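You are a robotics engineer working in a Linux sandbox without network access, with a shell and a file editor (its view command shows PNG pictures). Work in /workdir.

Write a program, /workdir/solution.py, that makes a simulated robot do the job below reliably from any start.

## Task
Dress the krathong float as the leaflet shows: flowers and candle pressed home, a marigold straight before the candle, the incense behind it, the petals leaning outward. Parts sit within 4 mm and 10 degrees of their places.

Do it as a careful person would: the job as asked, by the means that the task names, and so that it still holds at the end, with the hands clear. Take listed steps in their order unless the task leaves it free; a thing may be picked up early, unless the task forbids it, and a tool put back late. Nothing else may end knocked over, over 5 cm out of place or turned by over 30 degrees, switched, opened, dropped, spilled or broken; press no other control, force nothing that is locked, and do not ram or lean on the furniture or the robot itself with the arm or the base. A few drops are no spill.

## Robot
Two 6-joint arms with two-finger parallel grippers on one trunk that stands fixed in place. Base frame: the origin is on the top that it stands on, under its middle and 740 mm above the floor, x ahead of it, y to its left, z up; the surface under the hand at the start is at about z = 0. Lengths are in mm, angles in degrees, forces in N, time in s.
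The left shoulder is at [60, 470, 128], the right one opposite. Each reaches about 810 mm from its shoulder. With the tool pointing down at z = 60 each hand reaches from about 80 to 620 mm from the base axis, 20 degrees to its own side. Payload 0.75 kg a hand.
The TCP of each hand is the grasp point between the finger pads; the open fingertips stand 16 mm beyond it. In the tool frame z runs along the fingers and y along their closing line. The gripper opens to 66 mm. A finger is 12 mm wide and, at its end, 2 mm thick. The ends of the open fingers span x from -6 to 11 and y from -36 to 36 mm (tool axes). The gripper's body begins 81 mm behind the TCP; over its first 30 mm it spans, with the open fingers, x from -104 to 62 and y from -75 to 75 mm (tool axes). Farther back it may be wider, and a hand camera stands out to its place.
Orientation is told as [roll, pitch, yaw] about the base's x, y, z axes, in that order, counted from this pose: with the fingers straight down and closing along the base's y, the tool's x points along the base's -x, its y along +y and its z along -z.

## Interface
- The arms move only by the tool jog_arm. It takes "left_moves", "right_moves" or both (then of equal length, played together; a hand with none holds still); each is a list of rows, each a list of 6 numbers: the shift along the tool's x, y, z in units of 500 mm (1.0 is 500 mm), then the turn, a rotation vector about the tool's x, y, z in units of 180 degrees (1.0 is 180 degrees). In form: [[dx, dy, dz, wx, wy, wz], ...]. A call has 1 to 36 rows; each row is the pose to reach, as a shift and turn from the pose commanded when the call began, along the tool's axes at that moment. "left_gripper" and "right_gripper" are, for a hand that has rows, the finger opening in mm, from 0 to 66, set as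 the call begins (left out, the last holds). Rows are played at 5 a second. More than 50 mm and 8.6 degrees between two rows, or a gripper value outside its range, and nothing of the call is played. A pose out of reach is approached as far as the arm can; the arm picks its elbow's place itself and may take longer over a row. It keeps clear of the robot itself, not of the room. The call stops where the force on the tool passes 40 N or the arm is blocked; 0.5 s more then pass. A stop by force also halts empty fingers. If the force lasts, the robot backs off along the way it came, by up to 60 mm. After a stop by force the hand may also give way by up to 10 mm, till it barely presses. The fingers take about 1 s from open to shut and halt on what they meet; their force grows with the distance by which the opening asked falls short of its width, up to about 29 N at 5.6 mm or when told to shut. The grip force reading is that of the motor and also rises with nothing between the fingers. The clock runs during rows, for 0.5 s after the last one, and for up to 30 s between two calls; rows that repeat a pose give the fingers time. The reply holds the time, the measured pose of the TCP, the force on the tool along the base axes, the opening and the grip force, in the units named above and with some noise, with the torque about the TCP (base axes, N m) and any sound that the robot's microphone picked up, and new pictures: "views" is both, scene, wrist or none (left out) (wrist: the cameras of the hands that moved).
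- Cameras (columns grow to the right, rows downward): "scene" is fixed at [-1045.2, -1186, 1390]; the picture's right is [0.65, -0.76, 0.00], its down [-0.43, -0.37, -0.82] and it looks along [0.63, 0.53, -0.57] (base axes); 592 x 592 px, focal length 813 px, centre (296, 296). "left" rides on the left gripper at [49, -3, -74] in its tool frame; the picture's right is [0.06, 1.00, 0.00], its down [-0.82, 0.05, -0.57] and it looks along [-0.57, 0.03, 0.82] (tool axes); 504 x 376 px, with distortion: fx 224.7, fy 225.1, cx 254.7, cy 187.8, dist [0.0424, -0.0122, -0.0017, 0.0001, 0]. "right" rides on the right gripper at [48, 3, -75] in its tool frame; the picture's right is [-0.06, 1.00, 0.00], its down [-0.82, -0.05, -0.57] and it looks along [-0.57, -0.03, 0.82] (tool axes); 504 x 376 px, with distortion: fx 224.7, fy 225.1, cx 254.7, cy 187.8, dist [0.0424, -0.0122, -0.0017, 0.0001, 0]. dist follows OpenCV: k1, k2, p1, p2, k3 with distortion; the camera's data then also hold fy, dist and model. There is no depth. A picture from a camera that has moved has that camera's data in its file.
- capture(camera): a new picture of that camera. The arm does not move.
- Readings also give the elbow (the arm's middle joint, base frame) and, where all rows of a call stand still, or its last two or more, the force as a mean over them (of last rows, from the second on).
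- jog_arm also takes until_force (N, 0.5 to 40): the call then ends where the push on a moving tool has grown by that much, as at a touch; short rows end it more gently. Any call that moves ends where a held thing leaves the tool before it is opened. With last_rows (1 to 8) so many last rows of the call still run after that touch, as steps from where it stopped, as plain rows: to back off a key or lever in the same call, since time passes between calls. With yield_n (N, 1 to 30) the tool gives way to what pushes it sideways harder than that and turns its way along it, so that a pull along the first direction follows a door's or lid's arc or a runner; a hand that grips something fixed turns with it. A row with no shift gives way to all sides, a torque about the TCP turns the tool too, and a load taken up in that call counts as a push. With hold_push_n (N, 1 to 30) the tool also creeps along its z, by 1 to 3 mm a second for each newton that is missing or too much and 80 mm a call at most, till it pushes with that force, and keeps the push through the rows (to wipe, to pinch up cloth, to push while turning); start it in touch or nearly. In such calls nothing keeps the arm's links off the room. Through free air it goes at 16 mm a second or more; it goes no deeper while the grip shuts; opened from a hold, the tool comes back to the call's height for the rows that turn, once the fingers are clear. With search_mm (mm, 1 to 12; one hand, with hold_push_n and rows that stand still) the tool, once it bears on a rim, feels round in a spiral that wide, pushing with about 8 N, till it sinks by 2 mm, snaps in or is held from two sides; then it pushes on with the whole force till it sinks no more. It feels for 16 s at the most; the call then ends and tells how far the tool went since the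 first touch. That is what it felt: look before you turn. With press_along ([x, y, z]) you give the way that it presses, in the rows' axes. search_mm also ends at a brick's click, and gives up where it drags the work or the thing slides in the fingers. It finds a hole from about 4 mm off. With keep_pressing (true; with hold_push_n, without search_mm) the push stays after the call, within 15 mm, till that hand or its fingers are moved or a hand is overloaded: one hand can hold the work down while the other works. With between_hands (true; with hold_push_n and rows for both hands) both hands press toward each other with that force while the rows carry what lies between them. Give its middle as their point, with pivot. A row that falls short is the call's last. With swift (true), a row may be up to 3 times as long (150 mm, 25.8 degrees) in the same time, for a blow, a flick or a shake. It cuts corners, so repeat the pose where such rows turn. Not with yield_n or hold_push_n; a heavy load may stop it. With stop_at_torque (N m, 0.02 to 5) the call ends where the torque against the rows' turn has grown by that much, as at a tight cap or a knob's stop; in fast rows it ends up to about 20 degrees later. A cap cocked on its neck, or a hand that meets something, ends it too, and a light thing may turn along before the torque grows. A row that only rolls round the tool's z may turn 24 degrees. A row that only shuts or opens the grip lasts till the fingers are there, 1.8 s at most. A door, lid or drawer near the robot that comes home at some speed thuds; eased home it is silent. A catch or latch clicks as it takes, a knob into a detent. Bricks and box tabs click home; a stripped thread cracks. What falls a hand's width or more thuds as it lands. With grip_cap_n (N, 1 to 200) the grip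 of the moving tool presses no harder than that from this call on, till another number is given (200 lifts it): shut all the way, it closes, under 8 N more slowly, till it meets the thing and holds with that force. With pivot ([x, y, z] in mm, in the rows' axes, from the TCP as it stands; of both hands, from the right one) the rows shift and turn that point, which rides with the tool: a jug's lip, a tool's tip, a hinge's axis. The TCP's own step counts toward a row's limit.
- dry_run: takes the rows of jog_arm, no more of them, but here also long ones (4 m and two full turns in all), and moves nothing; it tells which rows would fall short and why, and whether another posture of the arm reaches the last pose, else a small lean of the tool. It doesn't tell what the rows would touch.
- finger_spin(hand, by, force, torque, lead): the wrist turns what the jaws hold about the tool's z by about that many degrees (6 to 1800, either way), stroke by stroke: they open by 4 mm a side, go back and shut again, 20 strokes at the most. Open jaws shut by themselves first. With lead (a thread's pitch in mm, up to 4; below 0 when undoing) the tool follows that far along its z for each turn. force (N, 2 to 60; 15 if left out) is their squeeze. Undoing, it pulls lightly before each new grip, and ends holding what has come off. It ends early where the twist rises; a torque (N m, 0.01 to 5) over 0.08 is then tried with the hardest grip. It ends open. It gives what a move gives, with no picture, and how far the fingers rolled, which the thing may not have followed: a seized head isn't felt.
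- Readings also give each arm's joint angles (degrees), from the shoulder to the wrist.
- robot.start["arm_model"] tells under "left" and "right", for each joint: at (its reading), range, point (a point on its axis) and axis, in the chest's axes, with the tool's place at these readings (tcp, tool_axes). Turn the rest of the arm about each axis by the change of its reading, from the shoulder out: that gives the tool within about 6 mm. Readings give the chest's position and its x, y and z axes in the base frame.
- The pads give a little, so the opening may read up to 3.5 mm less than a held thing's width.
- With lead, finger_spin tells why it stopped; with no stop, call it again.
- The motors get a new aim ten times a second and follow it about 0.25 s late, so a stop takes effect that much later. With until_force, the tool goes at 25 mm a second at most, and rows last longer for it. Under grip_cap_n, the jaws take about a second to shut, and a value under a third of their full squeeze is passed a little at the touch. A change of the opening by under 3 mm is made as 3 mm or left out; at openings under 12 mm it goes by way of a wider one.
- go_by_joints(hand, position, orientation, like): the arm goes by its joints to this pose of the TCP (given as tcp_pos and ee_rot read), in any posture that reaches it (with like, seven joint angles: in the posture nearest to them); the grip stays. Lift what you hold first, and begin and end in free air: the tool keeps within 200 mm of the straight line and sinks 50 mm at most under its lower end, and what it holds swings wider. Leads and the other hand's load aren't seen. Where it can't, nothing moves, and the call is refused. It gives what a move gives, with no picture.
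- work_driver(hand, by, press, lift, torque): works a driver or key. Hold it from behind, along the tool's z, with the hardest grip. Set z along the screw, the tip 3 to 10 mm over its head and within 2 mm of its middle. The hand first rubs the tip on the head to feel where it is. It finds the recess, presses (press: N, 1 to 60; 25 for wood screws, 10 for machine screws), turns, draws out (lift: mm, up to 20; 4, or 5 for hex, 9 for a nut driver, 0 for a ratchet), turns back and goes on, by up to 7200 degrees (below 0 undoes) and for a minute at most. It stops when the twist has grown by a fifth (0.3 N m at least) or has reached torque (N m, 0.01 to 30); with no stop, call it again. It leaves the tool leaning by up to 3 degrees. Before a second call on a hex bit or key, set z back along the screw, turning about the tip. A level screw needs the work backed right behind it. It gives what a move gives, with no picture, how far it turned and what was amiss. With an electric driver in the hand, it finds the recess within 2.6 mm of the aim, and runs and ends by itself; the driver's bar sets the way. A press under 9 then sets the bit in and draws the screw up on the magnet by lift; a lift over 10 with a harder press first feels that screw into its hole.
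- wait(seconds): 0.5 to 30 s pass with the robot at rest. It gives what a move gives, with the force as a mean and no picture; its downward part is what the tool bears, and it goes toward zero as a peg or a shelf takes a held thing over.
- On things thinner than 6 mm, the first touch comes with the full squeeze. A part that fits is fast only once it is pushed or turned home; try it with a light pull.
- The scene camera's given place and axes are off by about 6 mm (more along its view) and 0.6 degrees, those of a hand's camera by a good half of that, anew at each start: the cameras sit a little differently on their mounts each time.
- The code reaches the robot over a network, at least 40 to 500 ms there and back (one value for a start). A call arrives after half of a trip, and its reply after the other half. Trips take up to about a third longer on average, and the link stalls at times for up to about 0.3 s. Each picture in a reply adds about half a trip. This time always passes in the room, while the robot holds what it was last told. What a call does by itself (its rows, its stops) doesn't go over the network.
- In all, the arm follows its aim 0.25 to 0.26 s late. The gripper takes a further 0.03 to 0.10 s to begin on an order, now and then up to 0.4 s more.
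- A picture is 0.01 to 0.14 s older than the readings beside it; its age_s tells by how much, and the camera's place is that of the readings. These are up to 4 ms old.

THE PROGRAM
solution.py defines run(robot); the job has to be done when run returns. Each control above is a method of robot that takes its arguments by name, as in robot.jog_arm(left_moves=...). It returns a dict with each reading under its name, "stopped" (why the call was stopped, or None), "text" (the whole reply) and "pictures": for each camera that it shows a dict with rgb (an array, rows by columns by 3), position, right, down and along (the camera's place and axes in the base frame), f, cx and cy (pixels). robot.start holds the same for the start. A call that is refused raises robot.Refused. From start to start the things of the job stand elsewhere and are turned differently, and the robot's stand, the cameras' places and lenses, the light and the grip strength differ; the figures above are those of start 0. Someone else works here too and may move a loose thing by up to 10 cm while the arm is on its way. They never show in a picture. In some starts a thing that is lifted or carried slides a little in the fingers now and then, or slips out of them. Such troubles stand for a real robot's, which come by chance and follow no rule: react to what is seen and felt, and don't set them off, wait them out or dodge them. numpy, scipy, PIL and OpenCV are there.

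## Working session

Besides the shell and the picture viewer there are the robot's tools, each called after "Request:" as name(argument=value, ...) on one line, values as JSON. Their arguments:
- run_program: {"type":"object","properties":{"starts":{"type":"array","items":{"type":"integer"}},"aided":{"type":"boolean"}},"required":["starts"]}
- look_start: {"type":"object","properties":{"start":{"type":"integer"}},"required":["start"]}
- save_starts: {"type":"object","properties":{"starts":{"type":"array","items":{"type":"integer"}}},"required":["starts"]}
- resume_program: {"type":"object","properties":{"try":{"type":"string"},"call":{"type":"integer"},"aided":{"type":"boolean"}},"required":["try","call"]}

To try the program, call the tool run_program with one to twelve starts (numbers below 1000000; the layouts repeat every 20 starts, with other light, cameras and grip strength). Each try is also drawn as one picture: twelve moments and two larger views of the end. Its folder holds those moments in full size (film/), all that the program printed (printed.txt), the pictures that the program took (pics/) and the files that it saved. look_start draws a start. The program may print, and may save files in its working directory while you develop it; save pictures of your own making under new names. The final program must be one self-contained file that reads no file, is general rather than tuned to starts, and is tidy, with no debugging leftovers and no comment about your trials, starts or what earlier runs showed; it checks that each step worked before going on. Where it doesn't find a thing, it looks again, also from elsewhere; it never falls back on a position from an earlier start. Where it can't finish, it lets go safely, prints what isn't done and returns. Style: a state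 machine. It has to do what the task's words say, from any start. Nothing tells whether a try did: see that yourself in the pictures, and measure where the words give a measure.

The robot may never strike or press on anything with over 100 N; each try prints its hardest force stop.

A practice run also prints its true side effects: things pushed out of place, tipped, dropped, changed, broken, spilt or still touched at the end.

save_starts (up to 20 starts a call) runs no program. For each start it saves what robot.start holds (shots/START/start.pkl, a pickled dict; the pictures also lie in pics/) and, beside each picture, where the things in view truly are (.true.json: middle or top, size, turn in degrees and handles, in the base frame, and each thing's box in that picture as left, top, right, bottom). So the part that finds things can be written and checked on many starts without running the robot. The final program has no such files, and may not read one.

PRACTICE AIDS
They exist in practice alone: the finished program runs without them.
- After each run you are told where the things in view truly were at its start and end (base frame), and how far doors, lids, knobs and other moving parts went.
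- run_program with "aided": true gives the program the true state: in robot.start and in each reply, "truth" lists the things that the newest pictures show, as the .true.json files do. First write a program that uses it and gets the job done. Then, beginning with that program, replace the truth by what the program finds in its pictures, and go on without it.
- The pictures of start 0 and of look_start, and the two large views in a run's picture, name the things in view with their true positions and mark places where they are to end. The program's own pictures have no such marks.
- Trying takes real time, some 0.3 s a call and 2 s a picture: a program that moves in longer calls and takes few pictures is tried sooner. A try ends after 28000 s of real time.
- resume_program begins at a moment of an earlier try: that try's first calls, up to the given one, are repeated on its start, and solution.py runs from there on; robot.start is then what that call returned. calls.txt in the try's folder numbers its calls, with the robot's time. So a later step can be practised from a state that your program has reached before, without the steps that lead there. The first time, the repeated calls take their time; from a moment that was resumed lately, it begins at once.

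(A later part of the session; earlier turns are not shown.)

View /workdir/tmp/a.jpg

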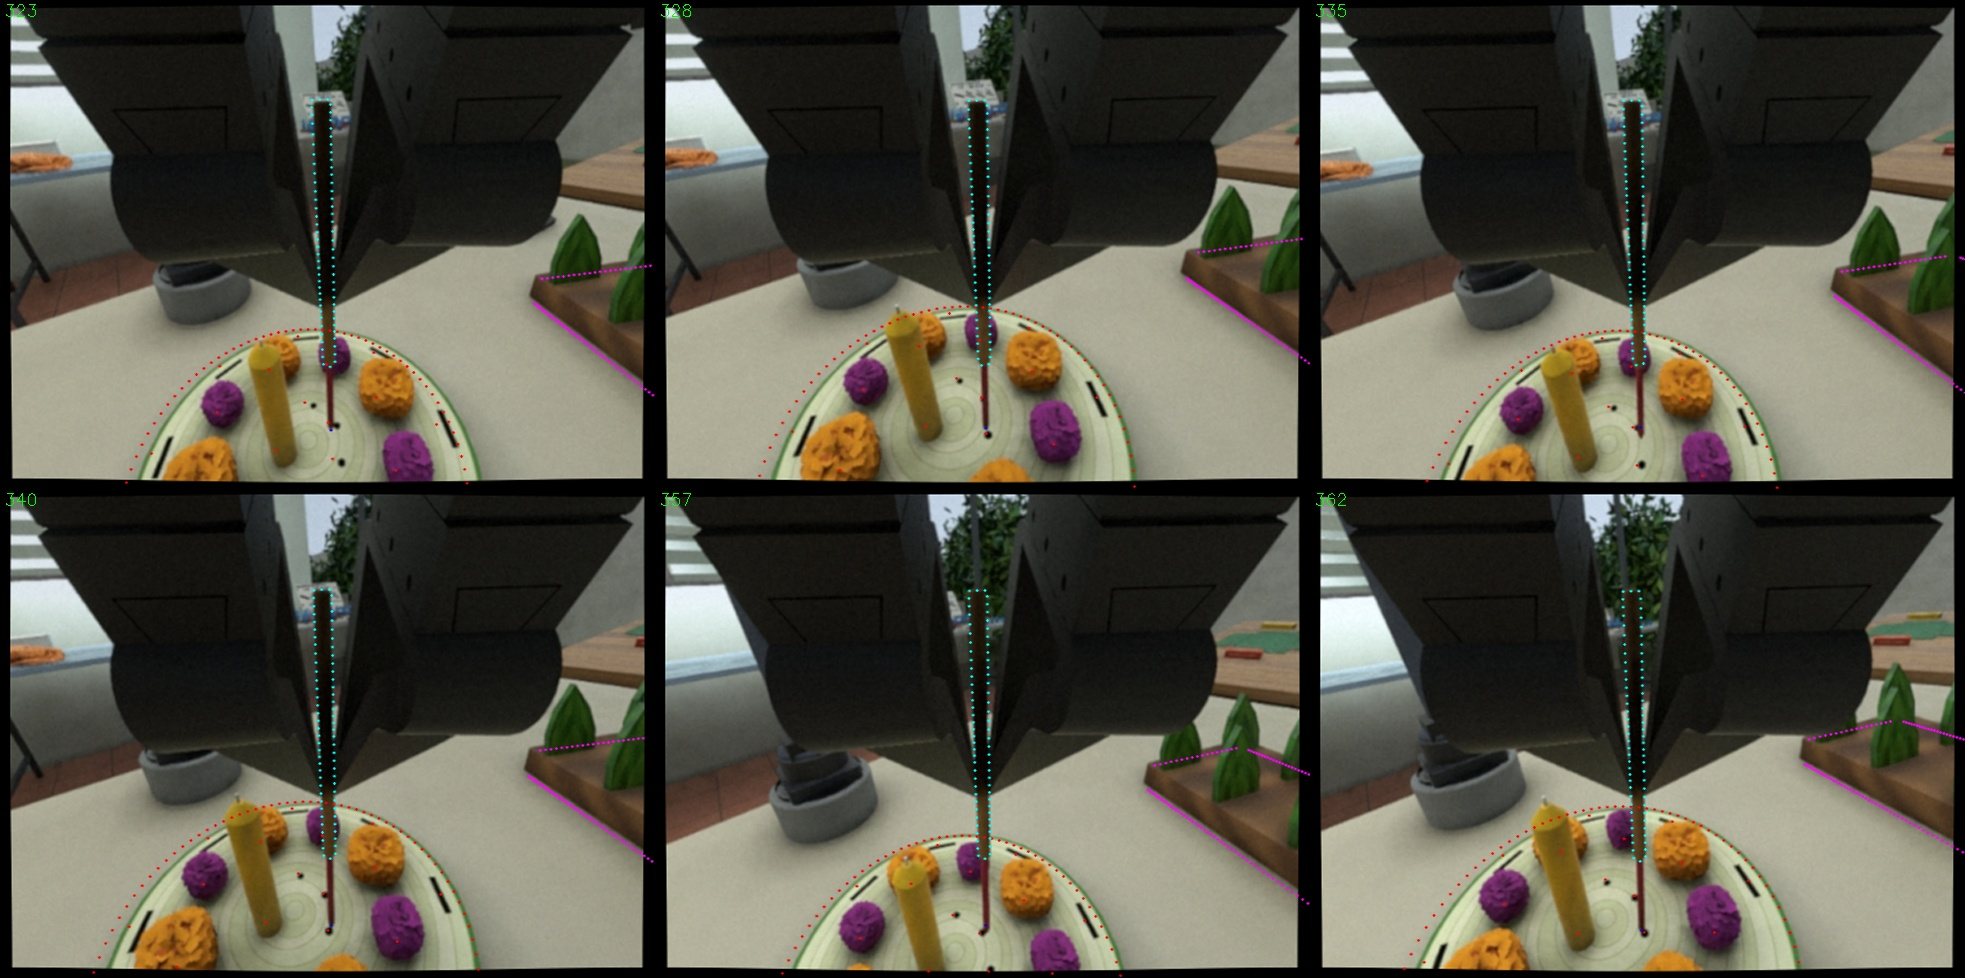

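```bash
cd /workdir && grep -n -E "slice \[|agree|==|BLOCKED|sunk" runs/043_start76/notes.txt | awk -F'[][]' '$2>=255 && $2<=325' | cut -c1-170
```

```text
421:[257] agree 315.5 95 96 4 0 0.0
422:[257] slice [242.3   4.2] -5.1 trim [ 0.6  0.6 -0.5] n 346 doubt [0.17, 0.15, 0.19, 0.14, 0.18, 0.14]
424:[257] == enter
429:[259] == back_off
430:[259] BLOCKED
431:[262] agree 281.0 68 68 5 0 0.0
432:[262] slice [242.6   4.3] -5.1 trim [ 0.8  0.6 -0.5] n 321 doubt [0.27, 0.23, 0.23, 0.15, 0.22, 0.16]
434:[262] == align
435:[264] agree 318.0 77 77 5 0 0.0
436:[264] slice [242.2   4.2] -5.1 trim [ 0.9  0.6 -0.5] n 349 doubt [0.18, 0.18, 0.2, 0.14, 0.17, 0.13]
441:[267] agree 319.0 96 97 4 0 0.0
442:[267] slice [242.1   3.9] -5.1 trim [ 0.9  0.6 -0.5] n 352 doubt [0.17, 0.15, 0.18, 0.14, 0.17, 0.14]
444:[267] == enter
449:[269] == back_off
450:[269] BLOCKED
451:[272] agree 271.5 66 66 5 0 0.0
452:[272] slice [242.7   4. ] -5.1 trim [ 0.7  0.5 -0.5] n 324 doubt [0.27, 0.23, 0.24, 0.16, 0.22, 0.16]
454:[272] == align
455:[274] agree 318.5 72 73 6 0 0.0
456:[274] slice [242.2   4. ] -5.1 trim [ 0.8  0.6 -0.5] n 355 doubt [0.18, 0.18, 0.2, 0.14, 0.16, 0.13]
461:[277] agree 325.0 98 99 5 0 0.0
462:[277] slice [242.1   4. ] -5.1 trim [ 0.9  0.6 -0.5] n 358 doubt [0.17, 0.15, 0.18, 0.14, 0.17, 0.14]
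464:[277] == enter
469:[279] == sink
470:[280] sunk -11.55 [0.1 0.9 2.2] 20.8
471:[281] sunk -15.63 [-1.9 -2.3  9.7] 20.8
472:[281] == press
474:[282] == release
475:[284] == inspect
476:[286] agree 342.5 70 72 7 0 0.0
477:[286] slice [242.4   4.9] -5.5 trim [ 0.7  0.5 -0.5] n 413 doubt [0.22, 0.25, 0.25, 0.16, 0.17, 0.15]
479:[286] == choose
480:[286] == pick
482:[288] agree 15 15 42 177 199
483:[288] agree 68 69 0 259 264
488:[292] == draw_out
490:[295] == carry
492:[297] agree 261.0 57 57 5 0 0.0
493:[297] slice [245.6   2.5] -5.5 trim [ 2.1  0.  -1.1] n 319 doubt [0.42, 0.49, 0.28, 0.26, 0.24, 0.26]
496:[297] == align
497:[299] agree 258.5 58 59 5 0 0.0
498:[299] slice [245.6   2.4] -5.5 trim [ 2.   0.  -1.1] n 317 doubt [0.31, 0.34, 0.21, 0.17, 0.17, 0.22]
503:[302] agree 299.0 62 63 5 0 0.0
504:[302] slice [245.5   2.1] -5.5 trim [ 1.9  0.  -1.2] n 362 doubt [0.25, 0.25, 0.16, 0.15, 0.16, 0.2]
506:[302] == enter
510:[303] == sink
511:[304] sunk -8.92 [-0.3  1.4  2.6] 13.0
512:[305] sunk -18.51 [-0.4  1.8  4.7] 13.0
513:[305] == press
516:[307] == release
517:[309] == inspect
518:[311] agree 277.5 56 56 4 0 0.0
519:[311] slice [246.    2.7] -5.5 trim [ 2.  -0.1 -1.2] n 373 doubt [0.43, 0.45, 0.29, 0.22, 0.21, 0.28]
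521:[311] == choose
522:[311] == pick
524:[313] agree 71 71 0 251 256
529:[317] == draw_out
531:[320] == carry
533:[323] agree 168.5 26 63 6 0 0.0
534:[323] slice [250.7   4.6] -6.3 trim [-5.4  0.6  0.1] n 201 doubt [1.14, 1.07, 0.42, 0.37, 0.42, 0.45]
537:[323] == align
538:[325] agree 164.0 27 66 6 0 0.0
539:[325] slice [251.1   4.4] -6.0 trim [-5.1  0.7  0. ] n 196 doubt [0.67, 0.63, 0.32, 0.22, 0.23, 0.41]
```

```bash
cd /workdir && cat src/f_things.py
```

```text
# ---------------------------------------------------------------- the slice and the racks

SLICE_RADIUS, SLICE_TOP, RACK_TOP = 89.0, 36.0, 26.0
HEAD_WEIGHT, RIM_WEIGHT, SLOT_WEIGHT, HOLE_WEIGHT = 0.02, 0.15, 0.4, 10.0
GRID_STEP, GRID_CORNER, GRID_SIZE = 3.0, vec(-30.0, -620.0), (230, 420)


def plan_view(views, score, height):
    """The views' scores laid out on a level plane, as seen from above."""
    cells = np.stack(np.meshgrid(*map(np.arange, GRID_SIZE), indexing="ij"), -1) * GRID_STEP + GRID_CORNER
    points = np.dstack([cells, np.full(GRID_SIZE, height)])
    total, seen = np.zeros(GRID_SIZE, np.float32), np.zeros(GRID_SIZE, np.float32)
    for view in views:
        pixels = view.project(points).astype(np.float32)
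        steep = (view.pose[2, 3] - height) / np.linalg.norm(points - view.pose[:3, 3], axis=2)
        weight = view.shows(pixels) * ramp(steep, 0.3, 0.8) * cv2.remap(1 - view.mask("black"), pixels, None, 1)
        total += weight * cv2.remap(score(view), pixels, None, 1)
        seen += weight
    return total / np.maximum(seen, 0.5)


class Thing:
    """Something loose that stands flat on the table."""

    pose, neighbours = None, ()
    margins, least = (8, 26), 0.15      # the band round it that should not have its colours, and the score to beat

    def covers(self, point):
        return self.pose is not None and self.distance(apply(inverse(self.pose), point)) < 0

    def candidates(self, views, count=3):
        """The poses at which the thing's footprint best covers its colours."""
        chart = plan_view(views, self.score, self.top)
        cells = (np.stack(np.mgrid[-55:56, -55:56], -1) * GRID_STEP).reshape(-1, 2)
        scores = []
        for yaw in self.yaws:
            gap = self.distance(apply(rot_z(-yaw), np.c_[cells, np.zeros(len(cells))])).reshape(111, 111)
            stamp = (gap < -2) - 0.7 * ((gap > self.margins[0]) & (gap < self.margins[1]))
            scores.append(cv2.filter2D(chart, -1, stamp / (gap < -2).sum(), borderType=cv2.BORDER_CONSTANT))
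        best, yaws = np.max(scores, axis=0), np.argmax(scores, axis=0)
        for _ in range(count):
            cell = np.unravel_index(best.argmax(), best.shape)
            if best[cell] > self.least:
                yield flat(*(GRID_CORNER + GRID_STEP * vec(*cell)), self.yaws[yaws[cell]])
            cv2.circle(best, (int(cell[1]), int(cell[0])), 12, -9.0, -1)

    def fit(self, hand, view, guess, slack, reaches, match=None):
        spread = vec(slack, slack, view.doubt[0], view.doubt[1], view.doubt[1], slack / 2)
        return Fit(view, guess, lambda pose, reach: (match or self.match)(view, pose, reach), spread, reaches,
                   shift(hand.true(view.read)[:3, 3]))

    def track(self, hand, view):
        """Find the thing in a new view, where it was or wherever it has been moved to."""
        if self.pose is not None:
            for slack, reaches in ((3.0, (6, 3, 2)), (8.0, (20, 10, 4, 2))):
                if self.accept(hand, view, self.settle(hand, view, self.pose, slack, reaches)):
                    return True
        for rough in self.candidates([view]):
            guess = self.refine(hand, view, rough)
            if guess is not None and self.accept(hand, view, self.settle(hand, view, guess, 10.0, (12, 6, 3, 2))):
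                return True
        return False

    def settle(self, hand, view, guess, slack, reaches):
        return self.fit(hand, view, guess, slack, reaches)

    def accept(self, hand, view, fit):
        if not self.agrees(view, fit) or any(other.covers(fit.pose[:3, 3]) for other in self.neighbours):
            return False
        self.pose = hand.level(view, fit.pose)
        note(self.name, self.pose[:2, 3], round(heading(self.pose[:, 0]), 1), 'trim', hand.trim[2:5], 'n', fit.count, 'doubt', fit.doubt.round(2).tolist())
        return True


class Seat:
    """A hole or slot in the slice; its x points outward, and it takes one kind of part."""

    def __init__(self, kind, pose):
        self.kind, self.pose, self.part = kind, raised(pose, SLICE_TOP), None
        self.doubtful = False       # whether its part was left without proof that it is home
        mouth = box(1.7, 10.55, 0, 0)[[0, 2, 6, 4]] if kind == "petal" else ring(2.32, 0)
        self.mouth, self.home = apply(self.pose, mouth), self.pose @ shift(0, 0, -KINDS[kind].depth)


class Slice(Thing):
    """The banana trunk slice. The candle's front is toward its -y."""

    name, top, yaws = "slice", SLICE_TOP, [0.0]
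    handles = ring(77, SLICE_TOP, 8)        # where fingertips may press on it to draw it
    surface = np.vstack([ring(radius, SLICE_TOP, int(0.8 * radius)) for radius in np.arange(9.0, 90.0, 8.0)]
                        + [ring(SLICE_RADIUS, height, 60) for height in (12, 24)])

    def __init__(self):
        self.seats = [Seat(("marigold", "amaranth")[k % 2], rot_z(45 * k) @ shift(53, 0, 0)) for k in range(8)]
        self.seats += [Seat("candle", shift(0, -13, 0))]
        self.seats += [Seat("incense", shift(x, y, 0)) for x, y in ((18, 12), (0, 19), (-18, 12))]
        self.seats += [Seat("petal", rot_z(22.5 + 45 * k) @ shift(79, 0, 0)) for k in range(8)]

    def distance(self, points):
        return np.linalg.norm(points[..., :2], axis=-1) - SLICE_RADIUS

    def score(self, view):
        cream = view.mask("cream")
        return cream - 0.6 * view.mask("cloth") * (1 - cream) - view.mask("wood")

    def parts(self):
        return [seat.part for seat in self.seats if seat.part]

    def free(self, view, pose):
        """A mask of what shows past the hand and the parts that stand in the slice."""
        return view.free_of([apply(pose @ part.local, part.kind.body) for part in self.parts()])

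    def rim(self, view, pose, free):
        points, normals = silhouette(view, apply(pose, ring(SLICE_RADIUS - 2.5, SLICE_TOP, 90)), 5)
        shown = view.in_sight(points, free)
        return points[shown], normals[shown]

    def slot_edges(self, view, pose, free):
        edges = [np.hstack(silhouette(view, apply(pose, seat.mouth), 2.0)) for seat in self.seats
                 if seat.kind == "petal" and not seat.part and view.shows(view.project(apply(pose, seat.mouth))).any()]
        edges = np.vstack(edges + [np.zeros((0, 5))])
        edges = edges[view.in_sight(edges[:, :3], free)]
        return edges[:, :3], -edges[:, 3:]

    def match_rim(self, view, pose, reach):
        return weighted(trace_shade(view, *self.rim(view, pose, self.free(view, pose)), reach, (-9, -0.08)), RIM_WEIGHT)

    def match_holes(self, view, pose, reach):
        points, pixels, spots = [], [], view.spots()
        for seat in self.seats if len(spots) else []:
            mouth = view.project(apply(pose, seat.mouth))
            if seat.part or seat.kind == "petal" or not view.shows(mouth).all():
                continue
            middle, area = (pose @ seat.pose)[:3, 3], cv2.contourArea(mouth.astype(np.float32))
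            misses = np.linalg.norm(spots[:, :2] - view.project(middle), axis=1)
            misses[np.abs(spots[:, 2] - area) > 0.3 * area + 5] = np.inf
            if misses.min() < reach:
                points.append(middle)
                pixels.append(spots[misses.argmin(), :2])
        return pin_down(np.reshape(points, (-1, 3)), np.reshape(pixels, (-1, 2)), HOLE_WEIGHT)

    def match(self, view, pose, reach):
        slots = trace_shade(view, *self.slot_edges(view, pose, self.free(view, pose)), reach, (-0.3, 0.3))
        heads = [weighted(part.match(view, pose @ part.local, max(reach, 4)), HEAD_WEIGHT)
                 for part in self.parts() if part.kind.snaps]
        return np.vstack([self.match_holes(view, pose, reach), self.match_rim(view, pose, reach),
                          weighted(slots, SLOT_WEIGHT)] + heads)

    def settle(self, hand, view, guess, slack, reaches):
        """The rim and the slots fit nearly as well when the slice is turned a little, so try that too."""
        fit = self.fit(hand, view, guess, slack, reaches)
        middle = shift(difference(fit.pose, guess)[:3] * vec(1, 1, 0) * (slack > 5)) @ guess
        best = max((self.fit(hand, view, middle @ rot_z(turn), slack, (8, 4, 2))
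                    for turn in range(-16, 17, 4) if turn), key=self.support)
        return best if self.support(best) > 1.1 * self.support(fit) + 2 else fit

    def support(self, fit):
        """How much of the picture bears a fit out."""
        worth = np.select([fit.rows[:, 7] == HEAD_WEIGHT, fit.rows[:, 7] == HOLE_WEIGHT], [0.5, 5.0], 1.0)
        return float(worth @ (np.abs(fit.misses) < 1.3))

    def likeness(self, view, pose):
        """How many of the open holes and of the parts show where this pose has them."""
        holes = apply(pose, np.reshape([seat.pose[:3, 3] for seat in self.seats if not seat.part], (-1, 3)))
        gaps = np.linalg.norm(view.project(holes)[:, None] - view.spots()[:, :2], axis=2).min(axis=1, initial=999)
        gaps *= length(pose[:3, 3] - view.pose[:3, 3]) / view.focal
        return np.exp(-(gaps / 4) ** 2).sum() + sum(
            view.share(part.kind.colour, apply(pose @ part.local, part.kind.core)).mean() for part in self.parts())

    def refine(self, hand, view, guess):
        """Centre a rough pose by the rim and turn it the way that the view shows, unless that leaves doubt."""
        guess = self.fit(hand, view, guess, 15.0, (25, 12, 6, 3), self.match_rim).pose
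        poses = [guess @ rot_z(yaw) for yaw in range(0, 360, 2)]
        as_before = [self.pose is not None and length(difference(pose, self.pose)[3:]) < 22 for pose in poses]
        merits = np.array([self.likeness(view, pose) for pose in poses]) + 0.4 * np.array(as_before)
        lead = merits.max() - np.roll(merits, -merits.argmax())[11:-10].max()
        only_slots_left = all(seat.part or seat.kind == "petal" for seat in self.seats)
        note('lead', float(lead))
        return poses[merits.argmax()] if lead > (0.2 if only_slots_left else 0.9) else None

    def gapes(self, view, seat):
        """Whether a seat shows as a dark mark with bare slice all round it."""
        mouth, middle = apply(self.pose, seat.mouth), (self.pose @ seat.pose)[:3, 3]
        around = apply(self.pose @ seat.pose, ring(5.5, 0) * vec(1, 2.7 if seat.kind == "petal" else 1, 1))
        inside = np.median(sample(view.bright, view.project(0.7 * middle + 0.3 * mouth)))
        note('gape', float(inside), float(view.share("pale", around).mean()))
        return inside < 0.3 and view.share("pale", around).mean() > 0.55

    def agrees(self, view, fit):
        """The rim and the open holes and slots are where the fit expects them, and no other turn fits better."""
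        rim = ((fit.rows[:, 7] == RIM_WEIGHT) & (np.abs(fit.misses) < 1.3)).sum()
        free = self.free(view, fit.pose)
        points, normals = self.rim(view, fit.pose, free)
        bare = (sample(view.mask("pale"), view.project(points) - 3 * normals) > 0.5).sum()
        middles = apply(fit.pose, [seat.pose[:3, 3] for seat in self.seats])
        wanted = view.in_sight(middles, cv2.erode(free, np.ones((5, 5), np.uint8))) & [not s.part for s in self.seats]
        around = sample(cv2.dilate(view.bright, np.ones((11, 11), np.uint8)), view.project(middles))
        faintest = 0.72 + 0.18 * ramp(np.linalg.norm(middles - view.pose[:3, 3], axis=1), 150, 260)
        dark = sample(cv2.erode(view.bright, np.ones((5, 5), np.uint8)), view.project(middles)) < faintest * around
        turned = [self.likeness(view, fit.pose @ rot_z(yaw)) for yaw in range(0, 360, 45)]
        note('agree', self.support(fit), rim, bare, wanted.sum(), (wanted & ~dark).sum(), float(max(turned) - turned[0]))
        return (rim >= (0.25 if turned[0] > 4 else 0.45) * bare and self.support(fit) >= 30
                and (wanted & ~dark).sum() <= wanted.sum() // 6 and max(turned) < turned[0] + 1.5)


class Rack(Thing):
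    """A wooden block with parts standing in it."""

    top, yaws = RACK_TOP, np.arange(-90.0, 90.0, 6.0)
    handles, shifted = np.array([[x, 0, RACK_TOP] for x in (-50, 0, 50)]), False

    def __init__(self, name, half, places):
        self.name, self.half = name, vec(*half)
        self.surface = np.array([[x, y, RACK_TOP] for x in np.linspace(-half[0], half[0], half[0] // 5 + 1)
                                 for y in np.linspace(-half[1], half[1], half[1] // 5 + 1)])
        self.parts = [(Petal if kind == "petal" else Part)(kind, self, raised(place, RACK_TOP - KINDS[kind].depth))
                      for kind, place in places]

    def distance(self, points):
        return (np.abs(points[..., :2]) - self.half).max(axis=-1)

    def score(self, view):
        own = {part.kind.colour for part in self.parts}
        return view.mask("wood") - view.mask("cloth") + sum(view.mask(colour) * (1 if colour in own else -2)
                                                            for colour in ("orange", "purple", "green"))

    def outline(self, view, pose):
        points, normals = silhouette(view, apply(pose, box(*self.half, 0, RACK_TOP)))
        straight = (np.abs(apply(inverse(pose), points)[:, :2]) - self.half).min(axis=1) < -6
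        return points[straight], normals[straight]

    def match(self, view, pose, reach):
        edges = weighted(trace(view, *self.outline(view, pose), "wood", reach, "cloth"), 0.5)
        return np.vstack([edges] + [part.match(view, pose @ part.local, reach) for part in self.parts
                                    if part.holder is self and self.pose is not None and reach < 25])

    def refine(self, hand, view, guess):
        """Fit a rough pose by the edges and take the way round in which the parts show best."""
        guess = self.fit(hand, view, guess, 15.0, (25, 12, 6, 3)).pose
        return max((guess, guess @ rot_z(180)), key=lambda pose: self.parts_shown(view, pose))

    def parts_shown(self, view, pose):
        return sum(view.share(part.kind.colour, apply(pose @ part.local, part.kind.body)).mean()
                   for part in self.parts if part.holder is self and part.kind.name != "incense")

    def rise(self, view, point):
        """How far this point of the rack is surely off the table."""
        fit = Fit(view, self.pose, lambda pose, reach: self.match(view, pose, reach), vec(3, 3, 10, 4, 4, 2),
                  (20, 10, 4, 2), shift(point))
        note('rise', fit.change, fit.doubt, fit.count)
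        return fit.change[2] - 2 * fit.doubt[2]

    def agrees(self, view, fit):
        """The edges fit in both directions, and no bare table shows inside them."""
        points, normals = self.outline(view, fit.pose)
        bare = (sample(view.mask("cloth"), view.project(points) - 4 * normals) > 0.5).sum()
        misses = np.abs(fit.misses[fit.rows[:, 7] == 0.5])
        count = (misses < 1.5).sum()
        note('agree', count, len(misses), bare, fit.count, len(fit.misses))
        return count >= 15 and bare <= 0.1 * count and count > 0.7 * len(misses)


class Level(Thing):
    """A height at which a petal may lie flat. It also holds loose parts, in the base frame."""

    pose, yaws, margins, least = np.eye(4), np.arange(0.0, 360.0, 10.0), (3, 8), 0.8

    def __init__(self, height):
        self.top = height + 2.6

    def distance(self, points):
        half = np.interp(points[..., 0] + 25, *np.transpose(((-18, 10), (-0.1, 10)) + BLADE_OUTLINE))
        return np.maximum(np.abs(points[..., 1]) - half, np.abs(points[..., 0]) - 42.5)

    def score(self, view):
        return view.mask("green")

    def petal_at(self, place):
        return raised(place, self.top) @ shift(-25, 0, 0) @ rot_y(90) @ inverse(BLADE)


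def make_racks():
    flowers = [(kind, shift(x, y, 0)) for kind, y in (("marigold", 27.5), ("amaranth", -27.5))
               for x in (-82.5, -27.5, 27.5, 82.5)]
    sticks = [("incense" if x > -75 else "candle", shift(x, 0, 0)) for x in (-75, -25, 25, 75)]
    petals = [("petal", flat(x + 1, y, 180) @ rot_y(3)) for x in (-87, -29, 29, 87) for y in (-45, 45)]
    return (Rack("flower rack", (105, 50), flowers), Rack("stick rack", (100, 30), sticks),
            Rack("petal rack", (105, 75), petals))
```

```bash
cd /workdir && cat src/c_vision.py src/d_hand.py
```

```text
# ---------------------------------------------------------------- pictures

def ramp(value, zero, one):
    return np.clip((value - zero) / (one - zero), 0.0, 1.0)


def sample(image, pixels):
    """The image's values at any array of pixel positions."""
    pixels = np.asarray(pixels, np.float32)
    count = pixels.size // 2
    grid = np.zeros((count // 64 + 1, 64, 2), np.float32)
    grid.reshape(-1, 2)[:count] = pixels.reshape(-1, 2)
    values = cv2.remap(image, grid, None, cv2.INTER_LINEAR).reshape((-1,) + image.shape[2:])
    return values[:count].reshape(pixels.shape[:-1] + image.shape[2:])


class View:
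    """An undistorted picture, its colours relative to the table's, and the camera's pose."""

    def __init__(self, picture, pose, white):
        self.pose, self.focal = pose, picture["f"]
        self.centre = vec(picture["cx"], picture["cy"]) - 0.5
        lens = np.array([[self.focal, 0, self.centre[0]], [0, picture["fy"], self.centre[1]], [0, 0, 1]])
        self.matrix = lens.copy()
        self.matrix[1, 1] = self.focal
        self.size = vec(*picture["rgb"].shape[1::-1])
        maps = cv2.initUndistortRectifyMap(lens, np.asarray(picture["dist"], float), None, self.matrix,
                                           picture["rgb"].shape[1::-1], cv2.CV_32FC1)
        self.raw = cv2.remap(picture["rgb"].astype(np.float32), *maps, cv2.INTER_LINEAR)
        self.cover = []     # bodies close before the camera: the fingers and what they hold
        self.paint(white)

    def paint(self, white):
        self.rgb = self.raw / np.float32(white)
        self.masks, self.marks = {}, None
        red, green, blue = np.moveaxis(cv2.GaussianBlur(self.rgb, (0, 0), 0.7) + 0.015, 2, 0)
        self.bright = np.maximum(np.maximum(red, green), blue)
        self.red, self.blue = np.log(red / green), np.log(blue / green)

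    def mask(self, colour):
        """How surely each pixel has this colour, from 0 to 1."""
        if colour not in self.masks:
            self.masks[colour] = np.minimum.reduce(COLOURS[colour](self)).astype(np.float32)
        return self.masks[colour]

    def project(self, points):
        local = apply(inverse(self.pose), points)
        return local[..., :2] / np.maximum(local[..., 2:], 1.0) * self.focal + self.centre

    def shows(self, pixels, border=4):
        return ((pixels > border) & (pixels < self.size - 1 - border)).all(axis=-1)

    def share(self, colour, points):
        """How much of the colour shows at each point."""
        return sample(self.mask(colour), self.project(points))

    def free_of(self, bodies):
        """A mask of what neither these convex bodies nor the hand hide."""
        free = 1 - cv2.morphologyEx(self.mask("black"), cv2.MORPH_OPEN, np.ones((15, 15), np.uint8))
        for body in self.cover + bodies:
            pixels = self.project(body)
            if np.abs(pixels).max() < 5000:
                cv2.fillConvexPoly(free, cv2.convexHull(np.round(pixels).astype(np.int32)), 0.0)
        return cv2.erode(free, np.ones((5, 5), np.uint8))

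    def in_sight(self, points, free):
        pixels = self.project(points)
        return self.shows(pixels, 10) & (sample(free, pixels) > 0.5)

    def spots(self):
        """Centres and areas of small dark marks on a lighter ground."""
        if self.marks is not None:
            return self.marks
        grey = self.rgb[..., :2].mean(axis=2)
        ground = cv2.morphologyEx(grey, cv2.MORPH_CLOSE, np.ones((15, 15), np.uint8))
        dark = (grey < 0.6 * ground).astype(np.uint8)
        faint = (grey < 0.82 * ground) & (cv2.dilate(dark, np.ones((11, 11), np.uint8)) == 0)
        count, labels, boxes, _ = cv2.connectedComponentsWithStats(dark | faint)
        found = []
        for label, (x, y, width, height, area) in enumerate(boxes[1:count], 1):
            if not (2 < area < 1200 and self.shows(vec(x, y)) and self.shows(vec(x + width, y + height))):
                continue
            window = np.s_[y - 3:y + height + 3, x - 3:x + width + 3]
            core = (labels[window] == label).astype(np.uint8)
            near = cv2.dilate(core, np.ones((5, 5), np.uint8)) > 0
            around = grey[window][(cv2.dilate(core, np.ones((7, 7), np.uint8)) > 0) & ~near]
            level = np.median(around) + 1e-3
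            weight = ramp(grey[window], 0.85 * level, 0.15 * level) * near
            if level > 0.25 and np.percentile(around, 5) > 0.55 * level and weight.sum() > 0.08 * area:
                rows, columns = np.mgrid[window]
                found.append([(weight * columns).sum() / weight.sum(), (weight * rows).sum() / weight.sum(),
                              weight.sum()])
        self.marks = np.array(found).reshape(-1, 3)
        return self.marks


COLOURS = {
    "black": lambda v: [ramp(v.bright, 0.62, 0.48), ramp(np.abs(v.red), 0.42, 0.28),
                        ramp(np.abs(v.blue), 0.55, 0.4)],
    "cloth": lambda v: [ramp(v.bright, 0.5, 0.65), ramp(np.abs(v.red), 0.16, 0.08), ramp(np.abs(v.blue), 0.2, 0.1)],
    "cream": lambda v: [ramp(v.bright, 0.85, 1.1), ramp(v.red, -0.01, -0.035), ramp(v.blue, 0.09, 0.03)],
    "pale": lambda v: [ramp(v.rgb[..., 0], 0.4, 0.55), ramp(v.red, -0.22, -0.12), ramp(v.red, 0.14, 0.06)],
    "wood": lambda v: [ramp(v.red, 0.1, 0.24), ramp(v.blue, 0.0, -0.08), ramp(v.blue, -0.85, -0.65)],
    "orange": lambda v: [ramp(v.red, 0.3, 0.4), ramp(v.blue, -0.55, -0.85)],
    "yellow": lambda v: [ramp(v.red, 0.45, 0.35), ramp(v.red, 0.0, 0.1), ramp(v.blue, -0.5, -0.8)],
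    "purple": lambda v: [ramp(v.red, 0.2, 0.4), ramp(v.blue, 0.2, 0.5)],
    "red": lambda v: [ramp(v.red, 0.5, 0.9), ramp(v.blue, 0.5, 0.3), ramp(v.blue, -0.45, -0.25)],
    "green": lambda v: [ramp(v.red, -0.02, -0.18), ramp(v.blue + v.red, -0.35, -0.55)],
    "other": lambda v: [1 - v.mask("green")],
}


def silhouette(view, corners, spacing=4.0):
    """Points along the outline of a convex body, with the outward normals in the picture."""
    pixels = view.project(corners)
    order = cv2.convexHull(pixels.astype(np.float32), returnPoints=False).ravel()
    sides = pixels[np.roll(order, -1)] - pixels[order]
    spans = np.linalg.norm(sides, axis=1) + 1e-9
    ends = np.cumsum(spans)
    along = np.linspace(0, ends[-1], int(np.clip(ends[-1] / spacing, 12, 400)), endpoint=False) + 0.5
    side = np.minimum(np.searchsorted(ends, along), len(order) - 1)
    part = (1 - (ends[side] - along) / spans[side])[:, None]
    points = corners[order[side]] * (1 - part) + corners[np.roll(order, -1)[side]] * part
    return points, sides[side][:, ::-1] * vec(1, -1) / spans[side, None]


def trace(view, points, normals, colour, reach, ground=None):
    """Where the colour ends across an expected outline: rows of point, normal and found pixel."""
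    shown = view.shows(view.project(points))
    points, normals, pixels = points[shown], normals[shown], view.project(points[shown])
    steps = np.arange(-reach - 3.0, reach + 3.1, 0.5)
    lines = pixels[:, None] + normals[:, None] * steps[:, None]
    inside = sample(view.mask(colour), lines) > 0.5
    ends = inside[:, 6:-7] & ~inside[:, 7:-6] & inside[:, 3:-10] & ~inside[:, 11:-2]
    at = np.where(ends, np.abs(steps[6:-7] + 0.25), np.inf).argmin(axis=1)
    rows = np.arange(len(points))
    window = lines[rows[:, None], at[:, None] + np.arange(14)]
    colours = sample(view.rgb, window)
    inner, outer = colours[:, 1:4].mean(axis=1), colours[:, -4:-1].mean(axis=1)
    contrast = ((inner - outer) ** 2).sum(axis=1) + 1e-9
    filled = np.einsum("nkc,nc->nk", colours[:, 3:11] - outer[:, None], inner - outer) / contrast[:, None]
    found = window[:, 3] + normals * (0.5 * np.clip(filled, 0, 1).sum(axis=1, keepdims=True) - 0.25)
    beyond = window[:, -1]
    free = sample(view.mask(ground), beyond) > 0.5 if ground else sample(view.mask("black"), beyond) < 0.5
    good = ends[rows, at] & free & view.shows(found, 10) & (contrast > 0.002)
    return np.c_[points, normals, found, np.ones(len(points))][good]


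def trace_shade(view, points, normals, reach, hues):
    """Like trace, where pale ground meets a darker mark whose red lies between two bounds."""
    steps = np.arange(-reach - 3.0, reach + 3.1, 0.5)
    lines = view.project(points)[:, None] + normals[:, None] * steps[:, None]
    level, hue = sample(view.rgb[..., 0].copy(), lines), sample(view.red, lines)[:, 9:-3]
    fall = level[:, :-4] - level[:, 4:]
    before, here, after = fall[:, 3:-5], fall[:, 4:-4], fall[:, 5:-3]
    edges = ((here >= before) & (here > after) & (level[:, 8:-4] < 0.78 * level[:, 1:-11])
             & (sample(view.mask("pale"), lines)[:, 1:-11] > 0.5) & (hue > hues[0]) & (hue < hues[1]))
    at = (np.arange(len(points)), np.where(edges, np.abs(steps[6:-6]), np.inf).argmin(axis=1))
    finer = 0.25 * (after[at] - before[at]) / np.maximum(2 * here[at] - before[at] - after[at], 1e-6)
    found = lines[:, 6:-6][at] + normals * finer[:, None]
    return np.c_[points, normals, found, np.ones(len(points))][edges[at]]


def trace_rise(view, points, normal, reach):
    """Like trace, where the picture gets brighter most steeply along one direction."""
    steps = np.arange(-reach - 2.0, reach + 2.1, 0.5)
    pixels = view.project(points)
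    level = sample(view.rgb[..., 0] + view.rgb[..., 2], pixels[:, None] + normal * steps[:, None])
    rise = np.maximum(level[:, 4:] - level[:, :-4], 0)
    share = (rise / (level[:, 4:] + level[:, :-4] + 0.1))[:, 1:-1]
    weights = rise ** 2 * (np.abs(np.arange(rise.shape[1]) - 1 - share.argmax(axis=1)[:, None]) <= 4) + 1e-12
    found = pixels + normal * (weights @ steps[2:-2] / weights.sum(axis=1))[:, None]
    return np.c_[points, np.tile(normal, (len(points), 1)), found, np.ones(len(points))][share.max(axis=1) > 0.08]


def colour_steps(view, pixel, along, before, beyond):
    """Where the colour changes abruptly along a direction: pairs of distance from a pixel and strength."""
    steps = np.arange(-before - 2.5, beyond + 2.6, 0.5)
    band = pixel + steps[:, None, None] * along + np.arange(-2.5, 3)[:, None] * along[::-1] * vec(1, -1)
    colours = cv2.GaussianBlur(sample(view.rgb, band).mean(axis=1), (1, 7), 1.0)
    change = np.linalg.norm(colours[4:] - colours[:-4], axis=1)
    strength = 10 * change / (np.linalg.norm(colours[2:-2], axis=1) + 0.15)
    found = []
    for k in range(3, len(change) - 3):
        if strength[k] > 0.5 and change[k - 3:k + 4].argmax() == 3:
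            finer = 0.25 * (change[k + 1] - change[k - 1]) / (2 * change[k] - change[k - 1] - change[k + 1])
            found.append((steps[k + 2] + finer, strength[k]))
    return found


def trace_pin(view, pose, start, radius, channels):
    """Follow a thin pin from this far above its point to where it ends; return that pixel."""
    point, shaft = view.project(apply(pose, [[0, 0, 0], [0, 0, start]]))
    span, along = length(point - shaft), unit(point - shaft)
    across = along[::-1] * vec(1, -1)
    steps, sides = np.arange(0, span + 36, 0.5), np.arange(-20, 20.1, 0.5)
    pixels = shaft + steps[:, None, None] * along + sides[:, None] * across
    strip = cv2.GaussianBlur(sample(view.rgb, pixels) @ np.float32(channels), (0, 0), 1.0)
    gap = int(2 * radius * view.focal / length(pose[:3, 3] - view.pose[:3, 3])) + 5
    beside = np.stack([np.roll(strip, gap, axis=1), np.roll(strip, -gap, axis=1)])
    ridge, step_up = strip - beside.max(axis=0), strip - beside.min(axis=0)
    lines = np.array([first + slope * steps for first in np.arange(-6, 6.1, 0.25)
                      for slope in np.arange(-0.16, 0.17, 0.02)])
    cells = np.stack(np.broadcast_arrays(2 * (lines - sides[0]), 2 * steps), -1)
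    on_shaft = steps < max(0.8 * span, 6)
    best = np.maximum(sample(ridge, cells[:, on_shaft]), 0).sum(axis=1).argmax()
    if np.percentile(sample(ridge, cells[best, on_shaft]), 70) < 0.12:
        return None
    heights = sample(step_up, cells[best])
    level = np.median(heights[on_shaft])
    end = int((heights < 0.5 * level).argmax())
    at_hole = end >= 10 and sum(channels) < 0 and heights[end - 8:end].max() > 1.45 * level
    if end < 10 or at_hole or not view.shows(pixels[end, 40], 12):
        return None
    return shaft + (steps[end] - 0.25) * along + lines[best, end - 6] * across


def weighted(rows, weight):
    rows[:, 7] = weight
    return rows


def pin_down(points, pixels, weight):
    """Rows like those of trace for points that were found in both directions."""
    return np.vstack([np.c_[points, np.tile(normal, (len(points), 1)), pixels, np.full(len(points), weight)]
                      for normal in np.eye(2)])


class Fit:
    """A body's pose, moved from a guess until its features lie where the picture shows them.

    match(pose, reach) gives the rows of trace; spread tells how far the guess may be off
    (a shift along and a turn about the axes of frame).
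    """

    def __init__(self, view, guess, match, spread, reaches, frame):
        self.change, self.pose = np.zeros(6), guess
        prior = np.diag(1 / np.square(spread))
        for reach in reaches:
            self.rows = rows = match(self.pose, reach)
            body = apply(inverse(self.pose), rows[:, :3])
            for softness in (reach, reach / 2, reach / 4, reach / 4):
                points = apply(self.pose, body)
                pixels = view.project(points)
                self.misses = ((rows[:, 5:7] - pixels) * rows[:, 3:5]).sum(axis=1)
                slant = -((pixels - view.centre) * rows[:, 3:5]).sum(axis=1)
                depth = apply(inverse(view.pose), points)[:, 2:]
                push = np.c_[rows[:, 3:5] * view.focal, slant] / depth @ view.pose[:3, :3].T @ frame[:3, :3]
                lever = apply(inverse(frame), points) - self.change[:3]
                slopes = np.c_[push, np.radians(np.cross(lever, push))]
                weights = rows[:, 7] / (1 + (self.misses / max(softness, 0.6)) ** 2)
                self.information = slopes.T @ (slopes * weights[:, None]) + prior
                self.change += np.linalg.solve(self.information,
                                               slopes.T @ (weights * self.misses) - prior @ self.change)
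                self.pose = frame @ shift(self.change[:3]) @ rot(self.change[3:]) @ inverse(frame) @ guess
        self.count = int((np.abs(self.misses) < 1.2).sum())
        self.doubt = np.sqrt(np.diag(np.linalg.inv(self.information)))


# ---------------------------------------------------------------- the hands

FINGERTIPS = vec(2, 0, 16)
FINGER_EDGE = np.array([[-5.4, -1.0], [-2.6, 15.2], [7.6, 15.2], [20.4, -22.0]])     # tool x, z
FINGER = np.array([[2 + x * half, y, z] for z, half, thick in ((16, 5.5, 2), (-30, 19.5, 17))
                   for x in (-1, 1) for y in (0, thick)])
JOINT_ERROR = vec(0.8, 0.8, 3.0, 2.0, 4.0)          # usual offsets of joints 2 to 6, degrees


def camera_pose(picture):
    pose = shift(picture["position"])
    pose[:3, :3] = Rotation.from_matrix(np.transpose([picture[k] for k in ("right", "down", "along")])).as_matrix()
    return pose


def table_colour(views):
    """The commonest colour on the work area."""
    area = np.array([[x, y, 0.0] for x in range(120, 480, 8) for y in range(-420, 420, 8)])
    colours = np.vstack([sample(v.raw, p[v.shows(p) & (p[:, 1] < v.centre[1])])
                         for v in views for p in [v.project(area)]]) + 1.0
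    logs = np.log(colours)
    marks = np.c_[logs[:, 1] / 0.25, (logs[:, [0, 2]] - logs[:, 1:2]) / 0.04]
    plain = marks[::7][np.abs(marks[::7, 1:]).max(axis=1) < 9]
    votes = [(np.abs(marks - mark).max(axis=1) < 1).sum() for mark in plain]
    return np.median(colours[np.abs(marks - plain[np.argmax(votes)]).max(axis=1) < 1.5], axis=0)


class Hand(Arm):
    """An arm with its camera. It learns from pictures where its fingers truly are."""

    def __init__(self, robot, side):
        super().__init__(robot, side)
        self.mount = self.stated_mount = inverse(self.read) @ camera_pose(robot.start["pictures"][side])
        self.white = np.full(3, 160.0)
        self.offsets = np.zeros(6)      # true joint angles less the read ones
        self.model_doubt = vec(10.0, 4.0)       # of the height and the tilt
        self.trim = np.zeros(6)         # what the last picture added to the model
        self.trimmed_at = None
        self.part = None                # what it holds

    def model(self, read, offsets):
        q = self.solve(read)
        return self.forward(q + offsets) @ inverse(self.forward(q)) @ read

    def true(self, read):
        return nudge(self.model(read, self.offsets), self.trim)

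    def reading_for(self, pose):
        return self.model(nudge(pose, -self.trim), -self.offsets)

    @property
    def pose(self):
        return self.true(self.read)

    def go(self, pose, step=25.0, **options):
        """Straight to a true pose."""
        self.follow(self.straight(self.read, self.reading_for(pose), step), **options)

    def creep(self, point, goal):
        """Lower a point of the tool to a place nearly below it.

        Only the shoulder and the wrist move, since the other joints stick too much for small steps.
        The shoulder's motion shakes the wrist free, so that it trails its aim by its sag alone.
        """
        q, aim, lags = self.solve(self.read), self.solve(self.command), self.lags

        def miss(change):
            pose = self.forward(q + vec(0, change[0], 0, change[1], change[2], 0))
            return (apply(self.true(pose), point) - goal) * vec(1, 1, 0.2)
        drop, roll, pitch = least_squares(miss, vec(0.1, 0, 0), bounds=([0, -5, -4], [5, 5, 4])).x
        if lags:
            lags = lags + [aim - q]
            aim[3:5] = (q + np.mean(lags, axis=0))[3:5]
        else:
            aim += (vec(0, 1, 0, 0, 0, 0) - self.load) * PLAY
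        steps = int(drop / 0.4) + 2
        self.play([aim + vec(0, drop * k / steps, 0, roll, pitch, 0) for k in range(steps + 1)])
        self.load, self.lags = vec(0, 1, 0, 0, 0, 0), lags or [self.solve(self.command) - self.solve(self.read)]
        note('creep', vec(drop, roll, pitch), 'left over', goal - apply(self.pose, point))

    def holds(self):
        return self.part is not None and self.width > self.part.kind.widths[0]

    def look(self):
        """A view from where the hand is now."""
        picture = self.robot.capture(camera=self.side)["pictures"][self.side]
        self.read, kept = camera_pose(picture) @ inverse(self.stated_mount), 0.0
        if self.trimmed_at is not None:
            moved = difference(self.read, self.trimmed_at)
            kept = np.exp(-length(moved[:3]) / 250 - length(moved[3:]) / 60)
        self.trim, self.trimmed_at = self.trim * kept, self.read if kept else None
        view = View(picture, self.pose @ self.mount, self.white)
        view.read, view.doubt = self.read, self.model_doubt * np.sqrt(1.02 - kept ** 2)
        view.cover = [apply(self.pose, (FINGER + vec(0, self.width / 2, 0)) * vec(1, side, 1)) for side in (-1, 1)]
        if self.part:
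            view.cover += [apply(self.part.pose, body) for body in (self.part.kind.body, self.part.kind.stem)]
        note(view)
        return view

    def level(self, view, pose):
        """Take the height and tilt at which a flat thing appears as the hand's own error."""
        tcp = self.pose[:3, 3]
        tilt = np.r_[np.zeros(3), np.degrees(np.cross(pose[:3, 2], UP))]
        pose = nudge(pose, tilt, tcp)
        self.trim, self.trimmed_at = self.trim + tilt - np.r_[0, 0, pose[2, 3], 0, 0, 0], self.read
        moved = self.pose @ self.mount @ inverse(view.pose)
        view.pose, view.cover = moved @ view.pose, [apply(moved, body) for body in view.cover]
        return flat(pose[0, 3], pose[1, 3], heading(pose[:, 0]))

    def find_fingers(self, views):
        """Find the camera's place on the hand from the outline of the open fingertips."""
        view = copy.copy(views[0])
        view.pose, view.raw = self.mount, np.max([v.raw for v in views], axis=0)
        view.paint(self.white)

        def match(pose, reach):
            rows = []
            for side in (-0.5, 0.5):
                edge = np.insert(FINGER_EDGE, 1, side * self.width, axis=1)
                points, normals = silhouette(view, apply(pose, edge), 2.0)
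                tip = apply(inverse(pose), points)[:, 2] > 0
                rows.append(trace(view, points[tip], normals[tip], "black", reach))
            return np.vstack(rows)
        fit = Fit(view, np.eye(4), match, vec(6, 3, 6, 0.1, 0.1, 0.2), (20, 10, 4, 2), shift(self.mount[:3, 3]))
        if fit.count < 40:
            raise Trouble("the fingertips do not show clearly")
        self.mount = inverse(fit.pose) @ self.mount

    def calibrate(self, views):
        """Find the joint offsets that put the table level and at zero in all these levelled views."""
        def errors(offsets):
            found = []
            for view in views:
                error = self.model(view.read, np.r_[0, offsets]) @ self.mount @ inverse(view.pose)
                found += [apply(error, view.pose[:3, 3])[2] - view.pose[2, 3], *np.degrees(error[:2, 2]) / 0.3]
            return np.r_[found, offsets / JOINT_ERROR]
        self.offsets = np.r_[0, least_squares(errors, self.offsets[1:]).x]
        self.model_doubt, self.trim, self.trimmed_at = vec(2.0, 0.7), np.zeros(6), None
```

```bash
cd /workdir && grep -H "edge width" runs/*/notes.txt | cut -c1-140; cd tmp; cat t6.py; python t6.py 043_start80 388 396 | cut -c1-220;  python t6.py 043_start80 416 436 | cut -c1-220
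```

```text
runs/031_start0/notes.txt:[67] edge width 48.6 [ 3.  -6.9  0.8  0.4  1.7 -0.1]
runs/032_start0/notes.txt:[64] edge width 46.4 [ 0.9 -2.3  1.2  0.6  1.1 -0.4]
runs/032_start19/notes.txt:[65] edge width 46.4 [ 0.7 -0.6 -0.5 -0.5  0.7 -0. ]
runs/033_start0/notes.txt:[64] edge width 47.5 [ 1.7 -1.8  1.   0.7  1.  -0.5]
runs/033_start19/notes.txt:[65] edge width 46.1 [ 0.4  0.3 -0.6 -0.3  0.7  0.1]
runs/034_start0/notes.txt:[378] edge width 47.0 [ 1.5 -3.3  1.   0.7  1.5 -0.3]
runs/034_start19/notes.txt:[406] edge width 47.2 [ 0.8 -1.2 -0.5 -0.2  0.7 -0. ]
runs/034_start19/notes.txt:[640] edge width 45.0 [ 0.4  0.2 -0.5  0.5  1.3  0.2]
runs/036_start0/notes.txt:[409] edge width 48.3 [ 2.5 -7.   0.8 -0.1  1.3 -0.1]
runs/036_start19/notes.txt:[412] edge width 47.2 [ 1.4 -3.4 -0.6 -0.3  0.9 -0.4]
runs/038_start69/notes.txt:[841] edge width 46.6 [ 2.4 -0.7  0.1  0.3  1.4 -0.6]
runs/038_start69/notes.txt:[999] edge width 45.1 [ 2.5 -0.5 -0.4  0.   0.4 -0.2]
runs/043_start79/notes.txt:[390] edge width 46.7 [ 2.3 -3.5  0.4  0.4  0.9 -0.5]
runs/043_start80/notes.txt:[392] edge width 47.4 [ 1.3 -3.8  0.1  0.8  1.4 -0.2]
runs/043_start80/notes.txt:[420] edge width 43.2 [ 1.2 -4.2  0.3  0.2  1.6  0.2]
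from dv import *
L=load(sys.argv[1]); a,b=int(sys.argv[2]),int(sys.argv[3])
for i in range(a-1,min(b,len(L))):
    r=L[i]
    if r['call']=='capture': print(i+1,'capture'); continue
    s='left' if 'left_moves' in r['kw'] else 'right'
    print(i+1,r['tag'],len(r['kw'].get(s+'_moves',[])),np.array(r[s+'_tcp_pos']),np.array(r[s+'_ee_rot']),'F',np.array(r[s+'_contact_force']),'w',r[s+'_width'],np.array(r[s+'_joint angles']),r.get('stopped') or '')
388 capture
389 go<take_up 6 [243.9 344.5  52.5] [-1.7  2.4  2.7] F [1.4 0.4 2. ] w 66.0 [ 31.8 -13.6   0.  140.8   3.4  53.9  32.4] 
390 creep<take_up 9 [243.9 345.9  43.1] [-0.5  3.5  2.7] F [-4.1  3.   6.2] w 66.0 [ 31.8 -11.2   0.  140.9   3.   53.   32.5] 
391 lean_on<take_up 2 [243.9 345.6  43.1] [-0.4  3.8  2.7] F [-6.2  4.  11.5] w 65.6 [ 31.8 -11.    0.  140.7   3.1  53.3  32.5] 
392 grip<take_up 2 [245.2 342.3  42.8] [-0.7  3.7  2.6] F [-0.7 -0.4  6.1] w 47.4 [ 32.2 -10.6   0.  140.4   3.4  53.   32.7] 
393 go<take_up 9 [232.7 342.6  71.2] [-0.8  3.5  2.9] F [-0.9  0.6 -0.4] w 42.2 [ 33.9 -16.8   0.  139.5   3.2  59.8  35.2] stopped in row 6 (left hand): the held thing left the tool; the commanded pose is now the measur
394 bear<relax<recover 2 [234.1 345.2  69.6] [0.2 3.4 2.9] F [-2.   2.  -0.8] w 42.2 [ 33.9 -16.4   0.  139.4   2.2  59.8  35.7] 
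395 go<recover 5 [235.6 346.3 114.1] [0.9 3.3 2.7] F [-0.5 -0.1 -3.1] w 42.2 [ 34.  -20.7   0.  133.5   1.3  70.5  36.1] 
396 capture
416 capture
417 go<take_up 6 [230.4 343.6  52.1] [-1.6  2.2  3.5] F [-0.1 -1.4  1.9] w 66.0 [ 34.1 -15.8   0.  143.    3.3  53.7  35.6] 
418 creep<take_up 9 [229.4 344.   42.9] [-0.5  3.4  4.3] F [-2.5  2.6  4.3] w 66.0 [ 34.2 -13.5   0.  143.1   3.2  52.8  36.4] 
419 lean_on<take_up 2 [229.5 343.8  42.9] [-0.5  3.5  4.3] F [-6.6  6.4 14.8] w 65.3 [ 34.2 -13.3   0.  143.    3.3  52.9  36.4] 
420 grip<take_up 2 [230.6 339.4  42.5] [-0.9  3.7  4. ] F [-0.9 -2.5  7.6] w 43.2 [ 34.7 -12.7   0.  142.4   3.8  52.6  36.3] 
421 go<take_up 9 [208.6 339.8  87.4] [-0.5  3.5  3.7] F [ 0.2  1.3 -2.5] w 42.8 [ 38.4 -22.4   0.  140.6   3.1  64.2  40.7] 
422 capture
423 travel<offer 31 [302.9 -22.3 227.1] [   0.7  -71.5 -106.9] F [-4.9  5.   0.3] w 42.8 [  46.4   17.7    0.    92.8   80.9   56.1 -102.9] 
424 travel<take_over 15 [251.8 -94.9 298.1] [ -5.2 -46.7  55.6] F [-1.2 -3.6 -1.8] w 49.8 [ 70.3 -14.5   0.  104.3 -21.7  47.6  25.4] 
425 capture
426 go<take_over 12 [286.8 -51.3 301.3] [ 17.3  -3.2 -18.2] F [-4.4 -7.3 -6. ] w 49.8 [61.5 13.6  0.  59.8  0.1 89.  79.2] 
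427 capture
428 go<take_over 2 [284.6 -52.4 285.4] [ 19.7  -2.7 -18.7] F [3.8 7.9 3.5] w 49.8 [61.4 10.4  0.  68.   0.8 81.8 79.6] 
429 capture
430 go<take_over 6 [291.  -39.  244.3] [ 18.1  -2.7 -18.6] F [1.2 0.2 2.5] w 49.8 [61.6 13.5  0.  71.1  0.6 77.2 79.7] 
431 go<take_over 1 [289.2 -38.7 245. ] [ 17.9  -2.8 -18.5] F [ 1.2  0.2 -4.2] w 49.8 [61.8 13.5  0.  71.   0.4 77.5 79.9] 
432 grip<take_over 2 [289.2 -38.8 247.5] [ 18.   -2.9 -18.5] F [ 1.7  0.9 -0.3] w 4.8 [61.9 13.4  0.  70.6  0.3 77.8 79.9] 
433 grip<take_over 2 [303.7 -24.2 229.5] [   1.9  -72.  -108. ] F [-0.5  0.9  0.9] w 66.0 [  46.5   17.8    0.    92.5   81.4   56.  -103.4] 
434 go<take_over 7 [316.4  29.3 252.7] [   3.   -72.2 -109.3] F [ 4.9 -6.3 -0.2] w 66.0 [  39.8   11.6    0.    97.1   79.1   62.6 -103.3] 
435 take_over 22 [230.4 412.5 261.5] [ -3.5   0.3 -17.6] F [ 1.9 -1.9  1.3] w 66.0 [ 14.8 -33.3   0.  113.8   3.5 100.   -2.2] 
436 travel<look_at<find 17 [250.1 -73.3 221.4] [ -3.3 -12.3  65.7] F [2.6 6.5 2.5] w 4.6 [65.9  7.4  0.  83.  -3.4 77.5  0.8] 
```

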